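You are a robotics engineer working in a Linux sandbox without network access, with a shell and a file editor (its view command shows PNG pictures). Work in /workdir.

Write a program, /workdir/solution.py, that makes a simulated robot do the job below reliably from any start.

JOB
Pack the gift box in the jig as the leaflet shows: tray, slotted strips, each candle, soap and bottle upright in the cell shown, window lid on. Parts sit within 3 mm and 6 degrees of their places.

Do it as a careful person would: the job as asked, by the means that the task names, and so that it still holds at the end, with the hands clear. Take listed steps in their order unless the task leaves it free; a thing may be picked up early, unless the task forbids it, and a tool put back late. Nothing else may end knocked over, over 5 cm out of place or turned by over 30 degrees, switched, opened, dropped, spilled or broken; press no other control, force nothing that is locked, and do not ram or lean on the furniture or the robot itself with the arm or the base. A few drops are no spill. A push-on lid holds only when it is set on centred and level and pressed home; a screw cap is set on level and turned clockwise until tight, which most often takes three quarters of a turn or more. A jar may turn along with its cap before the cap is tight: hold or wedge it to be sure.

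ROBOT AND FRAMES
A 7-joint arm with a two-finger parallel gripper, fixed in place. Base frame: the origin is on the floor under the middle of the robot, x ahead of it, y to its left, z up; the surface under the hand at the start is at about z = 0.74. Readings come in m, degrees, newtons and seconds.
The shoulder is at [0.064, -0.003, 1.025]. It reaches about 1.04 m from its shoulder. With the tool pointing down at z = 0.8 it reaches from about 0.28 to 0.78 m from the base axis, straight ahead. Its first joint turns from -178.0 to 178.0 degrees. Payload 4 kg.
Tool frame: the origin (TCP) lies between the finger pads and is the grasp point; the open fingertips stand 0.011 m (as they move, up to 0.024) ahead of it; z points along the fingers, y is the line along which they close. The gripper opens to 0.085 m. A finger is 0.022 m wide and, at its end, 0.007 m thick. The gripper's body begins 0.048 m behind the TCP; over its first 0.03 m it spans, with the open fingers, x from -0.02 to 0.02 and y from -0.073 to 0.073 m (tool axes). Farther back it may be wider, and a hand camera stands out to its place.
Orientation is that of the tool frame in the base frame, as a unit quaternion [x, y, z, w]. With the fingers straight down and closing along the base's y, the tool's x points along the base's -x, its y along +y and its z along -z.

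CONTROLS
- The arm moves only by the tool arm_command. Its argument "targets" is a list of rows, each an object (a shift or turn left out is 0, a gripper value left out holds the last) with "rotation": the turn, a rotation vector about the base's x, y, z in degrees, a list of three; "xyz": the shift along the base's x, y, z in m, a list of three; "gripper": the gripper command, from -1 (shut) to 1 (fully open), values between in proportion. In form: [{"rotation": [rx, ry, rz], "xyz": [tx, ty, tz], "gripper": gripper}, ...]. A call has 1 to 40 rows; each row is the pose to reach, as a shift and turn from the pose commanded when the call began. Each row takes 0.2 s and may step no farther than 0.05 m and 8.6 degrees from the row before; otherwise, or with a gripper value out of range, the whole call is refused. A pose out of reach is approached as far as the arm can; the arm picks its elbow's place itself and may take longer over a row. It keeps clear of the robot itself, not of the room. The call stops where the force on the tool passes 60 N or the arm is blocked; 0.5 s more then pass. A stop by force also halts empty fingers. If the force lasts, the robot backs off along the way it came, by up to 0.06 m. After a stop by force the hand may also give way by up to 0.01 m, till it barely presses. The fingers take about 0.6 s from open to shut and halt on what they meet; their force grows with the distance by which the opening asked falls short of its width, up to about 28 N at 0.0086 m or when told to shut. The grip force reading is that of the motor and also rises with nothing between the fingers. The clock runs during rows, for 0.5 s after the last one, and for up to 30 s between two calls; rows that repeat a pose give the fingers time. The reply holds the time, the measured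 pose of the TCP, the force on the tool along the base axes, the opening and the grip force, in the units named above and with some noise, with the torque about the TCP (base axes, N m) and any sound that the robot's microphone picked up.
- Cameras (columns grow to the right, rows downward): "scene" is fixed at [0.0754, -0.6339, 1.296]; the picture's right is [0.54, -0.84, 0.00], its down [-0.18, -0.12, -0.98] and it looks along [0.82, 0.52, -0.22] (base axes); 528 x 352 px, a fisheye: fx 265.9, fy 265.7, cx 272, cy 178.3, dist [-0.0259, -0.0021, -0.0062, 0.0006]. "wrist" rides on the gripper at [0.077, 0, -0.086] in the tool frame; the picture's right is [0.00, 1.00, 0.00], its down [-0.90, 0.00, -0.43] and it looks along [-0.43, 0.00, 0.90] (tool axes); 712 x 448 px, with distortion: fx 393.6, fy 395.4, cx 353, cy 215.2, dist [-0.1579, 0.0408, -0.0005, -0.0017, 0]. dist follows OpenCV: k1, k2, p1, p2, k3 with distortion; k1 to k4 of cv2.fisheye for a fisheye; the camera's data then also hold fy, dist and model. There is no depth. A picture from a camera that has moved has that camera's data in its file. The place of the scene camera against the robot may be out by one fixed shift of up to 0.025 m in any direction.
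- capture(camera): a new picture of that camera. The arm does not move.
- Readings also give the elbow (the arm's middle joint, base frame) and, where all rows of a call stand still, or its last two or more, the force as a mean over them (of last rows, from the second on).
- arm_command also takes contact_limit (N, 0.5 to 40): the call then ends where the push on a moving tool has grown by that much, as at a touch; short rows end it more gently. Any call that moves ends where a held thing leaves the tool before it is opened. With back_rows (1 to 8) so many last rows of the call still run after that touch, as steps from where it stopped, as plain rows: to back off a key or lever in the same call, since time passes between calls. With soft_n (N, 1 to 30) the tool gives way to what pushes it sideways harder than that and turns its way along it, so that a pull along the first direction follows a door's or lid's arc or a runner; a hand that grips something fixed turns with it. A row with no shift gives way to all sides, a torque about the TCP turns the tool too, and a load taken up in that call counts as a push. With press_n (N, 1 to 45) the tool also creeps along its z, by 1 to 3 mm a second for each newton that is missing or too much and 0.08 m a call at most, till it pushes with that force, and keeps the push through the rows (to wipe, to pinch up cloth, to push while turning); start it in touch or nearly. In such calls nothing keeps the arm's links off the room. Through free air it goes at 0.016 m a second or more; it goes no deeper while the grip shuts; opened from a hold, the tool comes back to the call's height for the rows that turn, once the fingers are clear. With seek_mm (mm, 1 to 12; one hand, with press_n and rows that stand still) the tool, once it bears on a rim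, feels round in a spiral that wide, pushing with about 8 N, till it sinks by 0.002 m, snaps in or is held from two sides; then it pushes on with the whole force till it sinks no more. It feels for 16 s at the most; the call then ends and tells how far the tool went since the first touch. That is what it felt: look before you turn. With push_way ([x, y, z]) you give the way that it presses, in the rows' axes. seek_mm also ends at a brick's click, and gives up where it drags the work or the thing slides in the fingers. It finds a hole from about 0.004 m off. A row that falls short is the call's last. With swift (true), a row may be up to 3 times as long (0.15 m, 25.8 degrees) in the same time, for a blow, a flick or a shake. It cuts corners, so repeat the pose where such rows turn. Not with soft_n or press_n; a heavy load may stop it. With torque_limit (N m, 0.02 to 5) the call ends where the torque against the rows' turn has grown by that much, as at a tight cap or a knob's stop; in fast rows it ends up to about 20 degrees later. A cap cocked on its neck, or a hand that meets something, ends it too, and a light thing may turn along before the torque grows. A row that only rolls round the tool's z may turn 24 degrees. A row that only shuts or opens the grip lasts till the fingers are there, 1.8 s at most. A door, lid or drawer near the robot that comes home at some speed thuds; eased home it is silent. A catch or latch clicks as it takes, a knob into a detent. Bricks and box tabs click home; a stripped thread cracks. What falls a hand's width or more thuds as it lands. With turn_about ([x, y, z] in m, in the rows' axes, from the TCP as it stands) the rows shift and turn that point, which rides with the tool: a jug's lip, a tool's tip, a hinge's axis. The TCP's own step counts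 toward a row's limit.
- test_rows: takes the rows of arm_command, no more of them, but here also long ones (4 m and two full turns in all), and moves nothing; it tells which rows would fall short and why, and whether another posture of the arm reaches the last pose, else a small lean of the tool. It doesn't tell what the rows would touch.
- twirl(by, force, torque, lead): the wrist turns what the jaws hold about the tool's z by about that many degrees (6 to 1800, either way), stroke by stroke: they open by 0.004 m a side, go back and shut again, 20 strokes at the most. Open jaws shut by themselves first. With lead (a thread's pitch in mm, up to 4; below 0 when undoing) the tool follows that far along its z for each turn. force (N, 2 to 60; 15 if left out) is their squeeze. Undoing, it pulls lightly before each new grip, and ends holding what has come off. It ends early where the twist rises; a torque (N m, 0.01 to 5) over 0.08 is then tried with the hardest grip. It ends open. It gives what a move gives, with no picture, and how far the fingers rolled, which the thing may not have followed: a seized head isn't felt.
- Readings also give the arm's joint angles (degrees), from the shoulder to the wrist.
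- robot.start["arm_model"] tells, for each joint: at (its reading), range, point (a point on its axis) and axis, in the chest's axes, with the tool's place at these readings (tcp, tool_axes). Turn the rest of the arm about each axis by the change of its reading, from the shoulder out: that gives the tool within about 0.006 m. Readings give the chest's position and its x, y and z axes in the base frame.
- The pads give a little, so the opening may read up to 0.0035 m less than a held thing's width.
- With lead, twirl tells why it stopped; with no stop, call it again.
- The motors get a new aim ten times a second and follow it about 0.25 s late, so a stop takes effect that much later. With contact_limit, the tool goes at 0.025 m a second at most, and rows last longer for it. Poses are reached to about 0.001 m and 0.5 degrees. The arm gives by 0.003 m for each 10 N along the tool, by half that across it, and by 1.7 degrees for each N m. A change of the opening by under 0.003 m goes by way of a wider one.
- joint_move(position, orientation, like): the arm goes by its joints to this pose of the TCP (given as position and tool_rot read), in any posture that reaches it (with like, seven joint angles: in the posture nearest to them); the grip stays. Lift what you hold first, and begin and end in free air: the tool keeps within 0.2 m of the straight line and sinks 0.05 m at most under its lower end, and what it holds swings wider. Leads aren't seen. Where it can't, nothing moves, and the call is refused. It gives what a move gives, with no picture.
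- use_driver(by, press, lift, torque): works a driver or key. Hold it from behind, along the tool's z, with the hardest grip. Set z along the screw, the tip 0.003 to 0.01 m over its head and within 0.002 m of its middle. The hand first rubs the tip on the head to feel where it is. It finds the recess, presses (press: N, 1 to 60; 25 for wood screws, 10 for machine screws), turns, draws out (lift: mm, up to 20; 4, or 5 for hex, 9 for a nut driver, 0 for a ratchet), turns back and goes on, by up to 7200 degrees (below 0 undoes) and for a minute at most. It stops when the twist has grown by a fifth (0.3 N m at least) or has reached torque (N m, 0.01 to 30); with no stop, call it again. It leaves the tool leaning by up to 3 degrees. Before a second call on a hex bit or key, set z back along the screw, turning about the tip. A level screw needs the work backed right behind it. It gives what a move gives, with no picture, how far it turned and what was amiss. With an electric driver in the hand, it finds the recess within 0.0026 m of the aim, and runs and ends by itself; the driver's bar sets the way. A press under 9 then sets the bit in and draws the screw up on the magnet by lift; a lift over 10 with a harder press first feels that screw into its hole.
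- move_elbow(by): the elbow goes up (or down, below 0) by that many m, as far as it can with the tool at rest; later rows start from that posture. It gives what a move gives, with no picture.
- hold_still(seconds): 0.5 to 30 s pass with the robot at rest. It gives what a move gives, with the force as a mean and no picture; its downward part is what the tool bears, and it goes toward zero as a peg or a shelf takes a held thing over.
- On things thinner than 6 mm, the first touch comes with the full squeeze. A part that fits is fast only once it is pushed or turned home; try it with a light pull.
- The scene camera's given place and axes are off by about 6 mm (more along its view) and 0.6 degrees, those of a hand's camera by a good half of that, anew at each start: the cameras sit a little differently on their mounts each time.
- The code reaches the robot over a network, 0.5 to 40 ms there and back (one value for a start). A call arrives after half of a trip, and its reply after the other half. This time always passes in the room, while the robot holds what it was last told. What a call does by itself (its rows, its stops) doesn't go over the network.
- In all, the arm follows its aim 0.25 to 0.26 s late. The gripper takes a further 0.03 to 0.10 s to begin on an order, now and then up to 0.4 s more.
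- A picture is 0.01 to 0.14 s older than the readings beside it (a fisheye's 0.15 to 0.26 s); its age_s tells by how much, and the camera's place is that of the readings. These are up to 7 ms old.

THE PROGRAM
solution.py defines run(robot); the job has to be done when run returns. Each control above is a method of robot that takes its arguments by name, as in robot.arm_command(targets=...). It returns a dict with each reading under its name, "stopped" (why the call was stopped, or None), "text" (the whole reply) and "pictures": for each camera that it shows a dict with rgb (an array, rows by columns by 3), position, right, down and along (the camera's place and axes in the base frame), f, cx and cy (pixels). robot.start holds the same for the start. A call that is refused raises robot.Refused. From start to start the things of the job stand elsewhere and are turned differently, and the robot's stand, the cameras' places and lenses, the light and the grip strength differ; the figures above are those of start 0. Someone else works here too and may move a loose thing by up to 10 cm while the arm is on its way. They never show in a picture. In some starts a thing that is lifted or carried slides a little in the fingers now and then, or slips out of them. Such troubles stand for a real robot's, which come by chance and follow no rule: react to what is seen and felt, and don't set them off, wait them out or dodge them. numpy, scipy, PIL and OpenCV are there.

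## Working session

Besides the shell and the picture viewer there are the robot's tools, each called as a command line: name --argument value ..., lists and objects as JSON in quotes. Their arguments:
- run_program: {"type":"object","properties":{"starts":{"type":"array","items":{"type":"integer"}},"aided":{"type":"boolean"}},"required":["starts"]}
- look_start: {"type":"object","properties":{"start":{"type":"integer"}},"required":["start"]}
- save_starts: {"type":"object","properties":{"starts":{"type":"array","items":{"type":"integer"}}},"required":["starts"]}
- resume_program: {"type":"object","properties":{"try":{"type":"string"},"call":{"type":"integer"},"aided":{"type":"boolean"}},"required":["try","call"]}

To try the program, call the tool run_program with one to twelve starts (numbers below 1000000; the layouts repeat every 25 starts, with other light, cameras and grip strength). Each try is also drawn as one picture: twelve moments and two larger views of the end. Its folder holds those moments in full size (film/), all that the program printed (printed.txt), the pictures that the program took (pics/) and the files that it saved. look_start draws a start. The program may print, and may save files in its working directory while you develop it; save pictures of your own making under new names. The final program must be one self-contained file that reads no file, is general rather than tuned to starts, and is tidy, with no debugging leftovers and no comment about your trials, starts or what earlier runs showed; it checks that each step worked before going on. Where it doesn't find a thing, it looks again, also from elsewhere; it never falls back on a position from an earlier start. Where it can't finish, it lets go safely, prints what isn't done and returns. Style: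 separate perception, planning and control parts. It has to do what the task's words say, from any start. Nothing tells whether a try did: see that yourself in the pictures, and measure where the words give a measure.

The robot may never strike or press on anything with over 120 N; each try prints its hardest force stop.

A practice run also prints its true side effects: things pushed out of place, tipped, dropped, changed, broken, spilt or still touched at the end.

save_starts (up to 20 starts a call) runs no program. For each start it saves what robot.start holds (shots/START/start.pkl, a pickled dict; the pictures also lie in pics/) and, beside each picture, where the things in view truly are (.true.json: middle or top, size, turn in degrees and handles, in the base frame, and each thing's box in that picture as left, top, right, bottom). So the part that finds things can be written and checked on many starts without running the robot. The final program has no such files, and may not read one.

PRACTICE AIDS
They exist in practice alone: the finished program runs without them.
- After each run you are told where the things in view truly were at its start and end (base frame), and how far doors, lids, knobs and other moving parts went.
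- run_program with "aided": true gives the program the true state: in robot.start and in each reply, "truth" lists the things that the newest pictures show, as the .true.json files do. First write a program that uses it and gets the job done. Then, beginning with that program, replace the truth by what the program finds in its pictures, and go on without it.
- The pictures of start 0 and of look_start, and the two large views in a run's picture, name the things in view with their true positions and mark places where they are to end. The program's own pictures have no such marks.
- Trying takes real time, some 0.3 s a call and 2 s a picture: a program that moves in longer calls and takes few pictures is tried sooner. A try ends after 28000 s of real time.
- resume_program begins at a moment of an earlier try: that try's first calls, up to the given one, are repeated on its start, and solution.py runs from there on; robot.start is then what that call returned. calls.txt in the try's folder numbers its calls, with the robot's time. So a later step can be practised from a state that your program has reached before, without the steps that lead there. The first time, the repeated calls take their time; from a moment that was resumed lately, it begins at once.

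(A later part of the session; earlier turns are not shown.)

```bash
cd /workdir && ls && wc -l src/*.py && cat build.py && cat mock2.py
```

```text
base0.py
build.py
core.py
data.py
dev.py
dv.py
e.py
ed.py
exp
fault.py
fitjig.py
geo.py
kin.py
ld.py
lg.sh
mock.py
mock2.py
mont.py
pics
res.py
runs
settle_stats.py
shots
solution.py
src
src_v1
src_v2
start0
t.py
t1.py
t10.py
t11.py
t12.py
t13.py
t14.py
t15.py
t16.py
t17.py
t18.py
t19.py
t2.py
t3.py
t4.py
t5.py
t6.py
t7.py
t8.py
t9.py
tg.py
tr.py
tr.sh
tt.py
v
x5.npy
   180 src/00_head.py
   388 src/10_picture.py
   155 src/20_things.py
   220 src/25_goods.py
   200 src/26_tumbled.py
    99 src/27_parts.py
   374 src/30_planning.py
   103 src/40_control.py
   578 src/50_job.py
  2297 total
import glob,sys
def core(): return ''.join(open(f).read() for f in sorted(glob.glob('/workdir/src/[0-9]*.py'))).rstrip()+'\n'
def write():
    import os
    t=f'/workdir/core{os.getpid()}.tmp'; open(t,'w').write(core()); os.replace(t,'/workdir/core.py')
if __name__=='__main__':
    s=core(); open('/workdir/core.py','w').write(s)
    if len(sys.argv)>1:
        open('/workdir/solution.py','w').write(s+''.join('\n\n'+open(f).read() for f in sys.argv[1:] if f!='final'))
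"kinematic mock of the whole job"
from mock import *
import traceback
class R:
    class Refused(Exception): pass
    def __init__(s):
        s.T=from_polar((45,.45,1.06,0,0,0)); s.w=.085; s.t=0; s.job=None; s.start=s.rep(); s.n=0
    def rep(s):
        c=s.T@frame(LENS)
        return {'position':s.T[:3,3],'tool_rot':Rotation.from_matrix(s.T[:3,:3]).as_quat(),'gripper_width':s.w,'wrist_force':[0,0,0],'moment':[0,0,0],'joint angles':[0]*7,'stopped':None,
          'pictures':{'wrist':dict(position=c[:3,3],right=c[:3,0],down=c[:3,1],along=c[:3,2])}}
    def arm_command(s,targets,**k):
        T0=s.T; s.n+=1
        for r in targets:
            T=frame(T0[:3,3]+r['xyz'],turn(r['rotation'])@T0[:3,:3]); d,a=apart(T,s.T); assert d<=.05 and a<=8.6,(d,a)
            assert reachable(T,False),('unreach',posture(T)); s.T=T; s.t+=.2
            if 'gripper' in r: s.w=(r['gripper']+1)/2*.085 or s.width
        s.t+=.5; return s.rep()
    def joint_move(s,position,orientation,like): s.T=frame(position,Rotation.from_quat(orientation).as_matrix()); return s.rep()
    def capture(s,camera): return s.rep()
def play(k,tweak=None):
    W=world(k); r=R(); job=Packer(r); c=core
    c.Picture=lambda *a:None; c.find_jig=lambda p:W['jig']; c.calibrate_on_jig=lambda j,p:Fit(j,1,99); c.find_plan=lambda *a:W['plan']; c.read_plan=lambda *a:W['layout']
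    c.find_rack=lambda *a:W['rack']; c.find_lid=lambda *a:Fit(W['lid'],1,99); c.find_tray=lambda *a:Fit(W['tray'],1,99); c.find_goods=lambda *a:[Part(*g) for g in W['goods']]
    c.refit=lambda p,_:p.pose; c.refit_jig=lambda p,_:p; c.refit_rim=lambda p,*_:p; c.refit_held=lambda p,_:p.pose; c.refit_in_cell=lambda p,_:p.pose
    c.find_part=lambda p,*a:(level(p.pose,0.752) if p.kind=='lid' else level(p.pose,0.746) if p.pose[2,3]==W['jig'][2,3] else p.pose)
    take=job.take
    def t(part,grip): r.width=grip.width; take(part,grip)
    job.take=t
    lo=job.lower_onto
    def l(goal,*a): lo(goal,*a); job.hand.go(job.carrying(goal))
    job.lower_onto=l
    rel=job.release
    def rl():
        low=place(job.hand.pose@job.in_hand,part_skin(job.held.kind))[:,2].min()
        if low<0.75: job.hand.go(raised(job.hand.aim,0.752-low))
        rel()
    job.release=rl
    if tweak: tweak(job,W,r)
    c.refit_seated_lid=lambda g,_:g
    while job.pending():
        name,step=job.pending()[0]
        try: step()
        except Exception as e: print(k,name,[f.name for f in traceback.extract_tb(e.__traceback__)][2:],e); return
    print(k,'ok',r.n,round(r.t))
if __name__=='__main__':
    for k in map(int,sys.argv[1:]) if sys.argv[1:] else range(25): play(k)
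```

```bash
cd /workdir && cat src/00_head.py src/10_picture.py
```

```text
"""Pack a gift box: tray into the jig, slotted strips, twelve goods as the leaflet shows, lid on.

The file has four parts:
  perception  finds the things in the wrist camera's pictures and reads the leaflet,
  planning    chooses grasps and viewpoints that the arm reaches without touching anything,
  control     moves the arm and the gripper,
  the job     strings these together, checks every step and repeats what did not work.
Lengths are in metres, angles in degrees, and a pose is a 4 x 4 matrix in the base frame.
"""
from collections import Counter, namedtuple
from contextlib import suppress
from copy import copy
from dataclasses import dataclass
from functools import lru_cache, partial
from itertools import permutations, product

import cv2
import numpy as np
from scipy.spatial.transform import Rotation

MM = 0.001
X, Y, Z = np.eye(3)

# Every part has its origin in the middle of its underside and its x along its length;
# the jig has it on top of its board. Pairs are half a length and half a width.
TABLE_HEIGHT = 0.74
MAT_THICKNESS = 6 * MM
PAD_CORNERS, PAD_THICKNESS = np.array([(-135.0, -89.0), (135.0, 281.0)]) * MM, 12 * MM
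JIG_HALF, JIG_THICKNESS, JIG_BEVEL = np.array([140.0, 110.0]) * MM, 14 * MM, 1.5 * MM
BLOCK_OUTER, BLOCK_HEIGHT = np.array([130.4, 100.8]) * MM, 11.8 * MM
BLOCK_HALF_LENGTH, BLOCK_SPREAD = 25 * MM, 70 * MM
TRAY_HALF, TRAY_STEP = np.array([113.5, 84.0]) * MM, 20 * MM
RIM_OUTER, RIM_INNER = np.array([110.0, 80.5]) * MM, np.array([104.5, 78.0]) * MM
TRAY_HEIGHT, TRAY_FLOOR = 40 * MM, 4 * MM
STRIP_LENGTH = {"long": 214 * MM, "short": 155 * MM}
STRIP_THICKNESS, STRIP_HEIGHT = 3 * MM, 36 * MM
STRIP_PITCH, STRIP_FOOT = 33 * MM, 4 * MM
CELL, SLOT_WIDTH = 53 * MM, 4 * MM
SLOTS = {"long": ((-CELL, 0, CELL), 19 * MM, 35 * MM), "short": ((-CELL / 2, CELL / 2), 1 * MM, 17 * MM)}
GOOD_RADIUS = 19 * MM
GOOD_HEIGHT = {"candle": 52 * MM, "soap": 54 * MM, "bottle": 60 * MM}
CAP_RADIUS, CAP_FACE_RADIUS, CAP_FOOT, BOTTLE_SHOULDER = 11 * MM, 10.35 * MM, 43 * MM, 32 * MM
BOTTLE_LABEL, SOAP_BAND, SOAP_RADIUS = (6.5 * MM, 29 * MM), (16 * MM, 35 * MM), 18.75 * MM
LID_HALF, LID_HEIGHT, LID_FRAME = np.array([114.5, 85.0]) * MM, 51 * MM, 12.2 * MM
RIBBON_HALF, BOW_HALF, BOW_HEIGHT = 6 * MM, np.array([41.0, 9.0]) * MM, 18 * MM
HEIGHT = {"tray": TRAY_HEIGHT, "long": STRIP_HEIGHT, "short": STRIP_HEIGHT, "lid": LID_HEIGHT, **GOOD_HEIGHT}
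LEAFLET_LEAN, LEAFLET_SIZE = 30.0, np.array([0.41, 0.31])
PLAN_HALF, PLAN_CENTRE = np.array([41.0, 32.2]) * MM, np.array([310.0, 45.0]) * MM


class Trouble(Exception):
    """A step did not work."""


class OutOfReach(Trouble):
    """The arm cannot get to where it should."""


@dataclass(eq=False)
class Part:
    """A thing to be packed. Once it is, `seat` is its pose in the tray.

    It is `lost` while its pose is only a guess, and `fresh` when that pose needs no second look.
    """
    kind: str
    pose: np.ndarray
    seat: np.ndarray = None
    lost: bool = False
    fresh: bool = False

    @property
    def name(self):
        return f"{self.kind} strip" if self.kind in STRIP_LENGTH else self.kind

    @property
    def middle(self):
        return place(self.pose, Z * HEIGHT[self.kind] / 2)

    @property
    def top(self):
        return place(self.pose, Z * HEIGHT[self.kind])


# ======================================================================================
# Geometry
# ======================================================================================

def turn(vector):
    """Rotation matrix of a rotation vector in degrees."""
    return cv2.Rodrigues(np.radians(np.asarray(vector, float)))[0]


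def turn_vector(matrix):
    return Rotation.from_matrix(matrix).as_rotvec(degrees=True)


def frame(position=(0, 0, 0), axes=np.eye(3)):
    pose = np.eye(4)
    pose[:3, :3], pose[:3, 3] = axes, position
    return pose


def flat(position, yaw=0.0):
    return frame(position, turn(Z * yaw))


def place(pose, points):
    """Points given in a pose's own frame, in the outer frame."""
    return np.asarray(points, float) @ pose[:3, :3].T + pose[:3, 3]


def local(pose, points):
    """Points given in the outer frame, in a pose's own frame."""
    return (np.asarray(points, float) - pose[:3, 3]) @ pose[:3, :3]


def inverse(pose):
    return frame(local(pose, (0, 0, 0)), pose[:3, :3].T)


def shifted(pose, shift):
    return frame(pose[:3, 3] + shift, pose[:3, :3])


def swung(pose, point, vector):
    """A pose turned by a rotation vector about a point of the outer frame."""
    return frame(point, turn(vector)) @ shifted(pose, -np.asarray(point))


def norm(vectors):
    return np.linalg.norm(vectors, axis=-1)


def unit(vectors):
    return vectors / np.maximum(norm(vectors), 1e-12)[..., None]


def wrap(angle, period=360):
    return (angle + period / 2) % period - period / 2


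def bearing(vector):
    return np.degrees(np.arctan2(vector[1], vector[0]))


def angle_between(a, b):
    return np.degrees(np.arccos(np.clip(unit(a) @ unit(b), -1, 1)))


def tilt(pose):
    return angle_between(pose[:3, 2], Z)


def level(pose, height=None):
    """A pose turned upright, and brought to a height if one is given."""
    return flat((*pose[:2, 3], pose[2, 3] if height is None else height), bearing(pose[:3, 0]))


def pointing(position, axis, side=X):
    """A pose with its z along `axis` and its x as near to `side` as may be."""
    z = unit(np.asarray(axis, float))
    y = unit(np.cross(z, side if abs(z @ side) < 0.99 else Z))
    return frame(position, np.column_stack([np.cross(y, z), y, z]))


def apart(a, b):
    """Distance and angle between two poses."""
    return norm(a[:3, 3] - b[:3, 3]), norm(turn_vector(a[:3, :3].T @ b[:3, :3]))


def blend(a, b, share):
    swing = turn_vector(b[:3, :3] @ a[:3, :3].T)
    return frame(a[:3, 3] + share * (b[:3, 3] - a[:3, 3]), turn(share * swing) @ a[:3, :3])


def fingertip(opening):
    """How far the fingertips stand ahead of the TCP; they move on an arc."""
    return np.sqrt(0.0575 ** 2 - (opening / 2 - 0.0057) ** 2) - 0.033


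# ======================================================================================
# Perception: pictures
# ======================================================================================

# A colour is a stretch in the plane (log red/green, log blue/green), which shade hardly
# changes, with a tolerance. The bench top serves as the white balance.
BENCH_CHROMA = np.array([-0.11, -0.22])
COLOURS = {
    "bench": [((-0.11, -0.22), (-0.12, -0.23), 0.06)],
    "grey": [((0.02, 0.02), (0.05, -0.03), 0.06)],
    "paper": [((0.09, -0.12), (0.10, -0.14), 0.05)],
    "jig": [((0.28, -0.20), (0.52, -0.45), 0.07)],
    "kraft": [((0.27, -0.38), (0.58, -0.90), 0.12)],
    "brown": [((0.28, -0.26), (0.55, -0.85), 0.15), ((0.28, -0.20), (0.52, -0.45), 0.09)],
    "ribbon": [((0.66, 0.05), (0.90, 0.14), 0.11)],
    "candle": [((-0.24, -0.40), (-0.50, -0.75), 0.12)],
    "soap": [((0.38, 0.00), (0.52, 0.06), 0.13)],
    "cap": [((0.08, -0.07), (0.18, 0.05), 0.14)],
    "amber": [((0.74, 0.35), (0.86, -1.40), 0.17)],
}


class Camera:
    """What is learnt about the wrist camera: how it sits on its mount, and its colour cast."""

    def __init__(self):
        self.mount = np.zeros(6)
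        self.cast = None

    def balance(self, chroma):
        centre = BENCH_CHROMA
        for radius in (0.09, 0.06, 0.04):
            near = chroma[norm(chroma - centre) < radius]
            if len(near) < 200:
                return np.zeros(2)
            centre = np.median(near, axis=0)
        self.cast = centre - BENCH_CHROMA
        return self.cast


def camera_pose(data):
    u, _, v = np.linalg.svd(np.column_stack([data["right"], data["down"], data["along"]]))
    return frame(data["position"], u @ v)


class Picture:
    """A picture of the wrist camera, with the hand's pose and opening at that moment."""

    def __init__(self, data, camera, tool, opening):
        self.camera, self.tool = camera, tool
        self.rgb = np.asarray(data["rgb"], np.float32)
        self.nominal = camera_pose(data)
        self.focal = np.array([data["f"], data.get("fy", data["f"])])
        self.centre = np.array([data["cx"], data["cy"]])
        self.distortion = np.array(data.get("dist", np.zeros(5)), float)
        self.logs = np.log(cv2.GaussianBlur(self.rgb, (0, 0), 0.8) + 2)
        chroma = self.logs[..., [0, 2]] - self.logs[..., [1]]
        cast = camera.balance(chroma[::4, ::4]) if camera.cast is None else camera.cast
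        self.chroma = (chroma - cast).astype(np.float32)
        self.free = self._free_of_fingers(opening)
        self._colours = {}

    def pose(self, mount=None):
        mount = self.camera.mount if mount is None else mount
        return self.nominal @ frame(mount[:3], turn(mount[3:]))

    @property
    def eye(self):
        return self.pose()[:3, 3]

    def project(self, points, mount=None):
        seen = local(self.pose(mount), points)
        ideal = seen[..., :2] / np.maximum(seen[..., 2:], 1e-3)
        x, y = ideal[..., 0], ideal[..., 1]
        r2 = np.minimum(x * x + y * y, 3)
        k1, k2, p1, p2, k3 = self.distortion
        skew = np.stack([2 * p1 * x * y + p2 * (r2 + 2 * x * x), p1 * (r2 + 2 * y * y) + 2 * p2 * x * y], -1)
        bent = ideal * (1 + r2 * (k1 + r2 * (k2 + r2 * k3)))[..., None] + skew * (r2 < 3)[..., None]
        return bent * self.focal + self.centre

    def rays(self, pixels):
        bent = (np.asarray(pixels, float).reshape(-1, 1, 2) - self.centre) / self.focal
        ideal = cv2.undistortPoints(bent, np.eye(3), self.distortion).reshape(-1, 2)
        return unit(np.column_stack([ideal, np.ones(len(ideal))]) @ self.pose()[:3, :3].T)

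    def colour(self, name):
        """For each pixel, from 0 to 1, how well it matches a named colour."""
        if name not in self._colours:
            self._colours[name] = colour_match(self.chroma, name)
        return self._colours[name]

    def read(self, image, pixels):
        """Values of an image of this picture's size between its pixels."""
        grid = np.clip(pixels, -9, 9999).astype(np.float32).reshape(-1, pixels.shape[-2], 2)
        values = cv2.remap(image, grid, None, cv2.INTER_LINEAR, borderValue=0)
        return values.reshape(pixels.shape[:-1] + image.shape[2:])

    def shows(self, pixels):
        return self.read(self.free, pixels) > 0.99

    def sample(self, name, points):
        """Colour match where points appear; NaN where they are out of sight."""
        pixels = self.project(points)
        return np.where(self.shows(pixels), self.read(self.colour(name), pixels), np.nan)

    def _free_of_fingers(self, opening):
        free = np.zeros(self.rgb.shape[:2], np.uint8)
        free[3:-3, 3:-3] = 1
        for side, piece in product((-1, 1), finger_pieces(opening, margin=1.5 * MM)):
            pixels = self.project(place(self.tool, piece * (1, side, 1)))
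            cv2.fillConvexPoly(free, cv2.convexHull(np.clip(pixels, -3000, 3000).astype(np.int32)), 0)
        return free.astype(np.float32)


def colour_match(chroma, name):
    match = 0
    for start, end, tolerance in COLOURS[name]:
        run = np.subtract(end, start).astype(np.float32)
        a, b = chroma[..., 0] - np.float32(start[0]), chroma[..., 1] - np.float32(start[1])
        share = np.clip((a * run[0] + b * run[1]) / (run @ run), 0, 1)
        miss = ((a - share * run[0]) ** 2 + (b - share * run[1]) ** 2) / np.float32(tolerance ** 2)
        match = np.maximum(match, 1 / (1 + miss ** 3))
    return match


def finger_pieces(opening, margin=0.0):
    """Corners of the convex pieces of the finger on the tool's +y side."""
    face, tip = opening / 2, fingertip(opening)

    def section(back, half_width, inner, outer):
        return [(x, y, tip - back) for x in (-half_width - margin, half_width + margin) for y in (inner, outer + margin)]

    end = section(-margin, 0.011, face - margin / 3, face + 0.007)
    root = section(0.037, 0.011, face - margin / 3, face + 0.014)
    joint = section(0.039, 0.019, face + 0.001, face + 0.018)
    knuckle = section(0.047, 0.019, face + 0.001, face + 0.031)
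    palm = section(tip + 0.064, 0.019, 0.010, 0.066 + face / 6)
    return [np.array(a + b) for a, b in ((end, root), (joint, knuckle), (knuckle, palm))]


# ======================================================================================
# Perception: fitting the edges of a known shape to pictures
# ======================================================================================

# Points on edges, in a part's frame, with the edges' direction and the way out of the face
# that they bound. `look` is that face's colour, "bright" (brighter than what lies beyond)
# or "any".
Edges = namedtuple("Edges", "points along outward look")
Fit = namedtuple("Fit", "pose support count")
MOUNT_SLACK = [3 * MM, 3 * MM, 5 * MM, 0.3, 0.3, 0.3]


def line(start, end, outward, look, spacing=6 * MM):
    start, end = np.asarray(start, float), np.asarray(end, float)
    count = max(2, int(norm(end - start) / spacing))
    points = start + np.outer((np.arange(count) + 0.5) / count, end - start)
    return Edges(points, np.tile(unit(end - start), (count, 1)), np.tile(outward, (count, 1)).astype(float), look)


def rectangle(half, height, look, inward=False, spacing=6 * MM):
    edges = []
    for out, run in ((X, Y), (-X, Y), (Y, X), (-Y, X)):
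        middle, reach = out * (*half, 0) + Z * height, run * (*half, 0) * 0.96
        edges.append(line(middle - reach, middle + reach, -out if inward else out, look, spacing))
    return edges


def some(edges, keep):
    return Edges(edges.points[keep], edges.along[keep], edges.outward[keep], edges.look)


def box(half, bottom, top):
    return np.array([(-half[0], -half[1], bottom), (half[0], half[1], top)])


def crosses(corners, eye, points, beyond=False):
    """Whether the sight lines to points pass through a box before them, or also beyond them."""
    run = points - eye
    run = np.where(np.abs(run) < 1e-9, 1e-9, run)
    ends = (corners[:, None] - eye) / run
    enter, leave = ends.min(axis=0).max(axis=1), ends.max(axis=0).min(axis=1)
    return (enter < leave) & (leave > 0) & (beyond | (enter < 1))


def silhouette(boxes, eye, look, spacing=6 * MM):
    """The outline of a body made of boxes, as seen from `eye`."""
    edges = []
    for index, corners in enumerate(boxes):
        for axis, i, j in product(range(3), (0, 1), (0, 1)):
            a, b = (axis + 1) % 3, (axis + 2) % 3
            out_a, out_b = np.eye(3)[a] * (2 * i - 1), np.eye(3)[b] * (2 * j - 1)
            ends = corners.copy()
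            ends[:, a], ends[:, b] = corners[i, a], corners[j, b]
            if ((eye - ends[0]) @ out_a > 0) == ((eye - ends[0]) @ out_b > 0):
                continue
            edge = line(ends[0], ends[1], out_a + out_b, look, spacing)
            for other in boxes[:index] + boxes[index + 1:]:
                edge = some(edge, ~crosses(other, eye, edge.points, beyond=True))
            edges.append(edge)
    return edges


def project_edges(picture, pose, edges):
    """For each look, the edge points in the part's and the base frame, their pixels and outward normals."""
    for look in sorted({edge.look for edge in edges if len(edge.points)}):
        own, along, outward = (np.concatenate([edge[k] for edge in edges if edge.look == look]) for k in range(3))
        points = place(pose, np.array([own, own + along * 1e-4, own + outward * 1e-4]))
        pixels, ahead, beside = picture.project(points)
        normal = unit(ahead - pixels)[:, ::-1] * (1, -1)
        normal *= np.sign(np.sum((beside - pixels) * normal, axis=1))[:, None]
        yield look, own, points[0], pixels, normal


def rank_edges(poses, shifts, outline, pictures, width=2 * MM):
    """Try each pose at each shift; returns each at its best shift, with its score."""
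    ranked = []
    for pose in poses:
        score = np.zeros(len(shifts))
        for picture in pictures:
            for look, _, points, _, normal in project_edges(picture, pose, outline(local(pose, picture.eye))):
                centre = points.mean(axis=0)
                pixels = picture.project(points) + (picture.project(centre + shifts) - picture.project(centre))[:, None]
                step = normal * max(2.0, width * picture.focal[0] / norm(centre - picture.eye))
                image = picture.colour(look) if look in COLOURS else picture.logs
                fall = picture.read(image, pixels - step) - picture.read(image, pixels + step)
                if look not in COLOURS:
                    fall = np.clip((fall.mean(axis=-1) if look == "bright" else norm(fall) / np.sqrt(3)) / 0.35, -1, 1)
                score += np.sum((fall - 0.3) * picture.shows(pixels), axis=1)
        ranked.append((score.max(), shifted(pose, shifts[score.argmax()])))
    return ranked


def scan_edges(*arguments):
    """Poses at their best shifts, the best first."""
    return [pose for _, pose in sorted(rank_edges(*arguments), key=lambda rank: -rank[0])]


def lattice(half, step, heights=(0.0,)):
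    ticks = np.arange(-round(half / step), round(half / step) + 1) * step
    return np.array(list(product(ticks, ticks, heights)))


def match_edges(picture, pose, edges, reach):
    """Search across projected edges for those in the picture.

    Returns the part's points in sight, the pixels found, their normals and which were found.
    """
    results = []
    for look, own, points, pixels, normal in project_edges(picture, pose, edges):
        shown = picture.shows(pixels[:, None] + normal[:, None] * [[-2], [2]]).all(axis=1)
        if not shown.any():
            continue
        own, points, pixels, normal = (a[shown] for a in (own, points, pixels, normal))
        tangent = normal[:, ::-1] * (1, -1)
        span = np.maximum(reach * picture.focal[0] / norm(points - picture.eye), 1.5)
        steps = np.arange(-np.ceil(span.max()) - 3, np.ceil(span.max()) + 3.1, 0.5)
        across = pixels[:, None] + normal[:, None] * steps[:, None]

        def profile(image):
            return sum(picture.read(image, across + k * tangent[:, None]) for k in (-1.5, -0.5, 0.5, 1.5)) / 4

        colours = profile(picture.rgb)
        fall = colours[:, 3:-5] + colours[:, 2:-6] - colours[:, 5:-3] - colours[:, 6:-2]
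        slope = np.maximum(fall.mean(axis=2), 0) if look == "bright" else norm(fall) / np.sqrt(3)
        offsets = steps[4:-4]
        score = np.sqrt(slope) * (slope > 3) * picture.shows(across[:, 4:-4])
        if look in COLOURS:
            match = profile(picture.colour(look))
            score = score * np.maximum(match[:, :-8] - match[:, 8:] - 0.2, 0)
        score = score * np.maximum(1 - 0.5 * (offsets / span[:, None]) ** 2, 0) * (np.abs(offsets) <= span[:, None])
        before, at, after = slope[:, :-2], slope[:, 1:-1], slope[:, 2:]
        score = score[:, 1:-1] * ((at >= before) & (at > after))
        best = np.arange(len(own)), score.argmax(axis=1)
        fraction = 0.5 * (before - after)[best] / np.minimum((before - 2 * at + after)[best], -1e-6)
        offset = offsets[1:-1][best[1]] + 0.5 * np.clip(fraction, -1, 1)
        results.append((own, pixels + normal * offset[:, None], normal, score[best] > 0))
    return [np.concatenate(column) for column in zip(*results)]


def nudged(pose, change):
    return pose @ frame(change[:3], turn(change[3:6]))


def fit_edges(guess, outline, pictures, reach, slack, calibrate=False):
    """Move a part from a guessed pose until its edges lie on those in the pictures.

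    `outline(eye)` gives the edges that an eye in the part's frame sees, `reach` is how far off
    they may be, and `slack` how far the part may shift along and turn about its own axes.
    With `calibrate`, the camera's seat on its mount is fitted along with the part.
    """
    camera = pictures[0].camera
    slack = np.concatenate([slack, MOUNT_SLACK if calibrate else []])
    state = np.concatenate([np.zeros(6), camera.mount if calibrate else []]) / slack
    reaches = [reach * 0.6 ** k for k in range(12) if reach * 0.6 ** k > 1.2 * MM] + [1.2 * MM, 1.0 * MM]
    support, count = 0.0, 0
    for reach in reaches:
        pose = nudged(guess, state * slack)
        matches = [(p, match_edges(p, pose, outline(local(pose, p.eye)), reach)) for p in pictures]
        matches = [(p, found) for p, found in matches if found]
        if not matches:
            return Fit(pose, 0.0, 0)

        def misses(values):
            values = values * slack
            moved, mount = nudged(guess, values), values[6:] if calibrate else None
            return np.concatenate([np.sum((p.project(place(moved, own), mount) - pixels) * normal, axis=1)[found]
                                   for p, (own, pixels, normal, found) in matches])

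        pixel = np.mean([norm(pose[:3, 3] - p.eye) / p.focal[0] for p, _ in matches])
        scale = max(0.4, 0.25 * reach / pixel)
        miss = misses(state)
        jacobian = np.column_stack([(misses(state + 1e-3 * step) - miss) / 1e-3 for step in np.eye(len(state))])
        change = np.zeros(len(state))
        for _ in range(6):
            weight = 1 / (1 + ((miss + jacobian @ change) / scale) ** 2) / (2.5 * scale) ** 2
            stiffness = jacobian.T @ (jacobian * weight[:, None]) + np.eye(len(state))
            change = -np.linalg.solve(stiffness, jacobian.T @ (weight * miss) + state)
        state = state + change
        if calibrate:
            camera.mount = (state * slack)[6:]
        count = int(np.sum(np.abs(misses(state)) < max(1.0, 0.55 * MM / pixel)))
        support = count / sum(len(found[0]) for _, found in matches)
    return Fit(nudged(guess, state * slack), support, count)


def slack(x, y, z, roll, pitch, yaw):
    """How far a part may be off, given in millimetres and degrees."""
    return np.array([x * MM, y * MM, z * MM, roll, pitch, yaw])


# ======================================================================================
# Perception: searching the bench for a shape
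# ======================================================================================

def ground_grid(centre, half, height, step):
    x, y = np.meshgrid(np.arange(-half, half, step), np.arange(-half, half, step))
    return np.stack([x + centre[0], y + centre[1], np.full_like(x, height)], axis=-1)


def evidence(pictures, colour, points, strict=True):
    """From -1 to 1, whether points show a colour (in all pictures if `strict`); 0 if unseen."""
    stack = np.array([picture.sample(colour, points) for picture in pictures])
    seen = np.isfinite(stack)
    value = np.where(seen, stack, 1).min(axis=0) if strict else np.nansum(stack, axis=0) / np.maximum(seen.sum(axis=0), 1)
    return np.where(seen.any(axis=0), 2 * value - 1, 0).astype(np.float32)


def search(layers, grid, radius, yaws, keep=1):
    """The best level poses of a pattern, each with its score of at most 1.

    A layer is a map of evidence on `grid` with a function that tells where, in the part's
    frame, the evidence should be there (1) and where it should not (-1).
    """
    step = grid[0, 1, 0] - grid[0, 0, 0]
    ticks = np.arange(-int(radius / step), int(radius / step) + 1) * step
    window = np.stack(np.meshgrid(ticks, ticks, [0.0]), axis=-1)[:, :, 0]
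    scores = []
    for yaw in yaws:
        own, total, parts = local(flat((0, 0, 0), yaw), window), 0, 0
        for values, pattern in layers:
            wanted = pattern(own[..., 0], own[..., 1])
            signs = [sign for sign in (1, -1) if np.any(wanted == sign)]
            kernel = sum(sign * (wanted == sign) / np.sum(wanted == sign) for sign in signs)
            total = total + cv2.filter2D(values, -1, kernel.astype(np.float32), borderType=cv2.BORDER_CONSTANT)
            parts += len(signs)
        scores.append(total / parts)
    best, which = np.max(scores, axis=0), np.argmax(scores, axis=0)
    found = []
    for _ in range(keep):
        at = np.unravel_index(best.argmax(), best.shape)
        found.append((float(best[at]), flat(grid[at], yaws[which[at]])))
        best[norm(grid - grid[at]) < radius] = -1
    return found


def outside(x, y, half):
    """How far points lie outside a rectangle (inside: below 0)."""
    return np.maximum(np.abs(x) - half[0], np.abs(y) - half[1])


def slab(half, depth, rim):
    """Pattern of a rectangle: filled to `depth` from its edge, with a clear `rim` around it."""
    def pattern(x, y):
        distance = outside(x, y, half)
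        return ((distance < 0) & (distance > -depth)).astype(int) - ((distance > 0) & (distance < rim))
    return pattern
```

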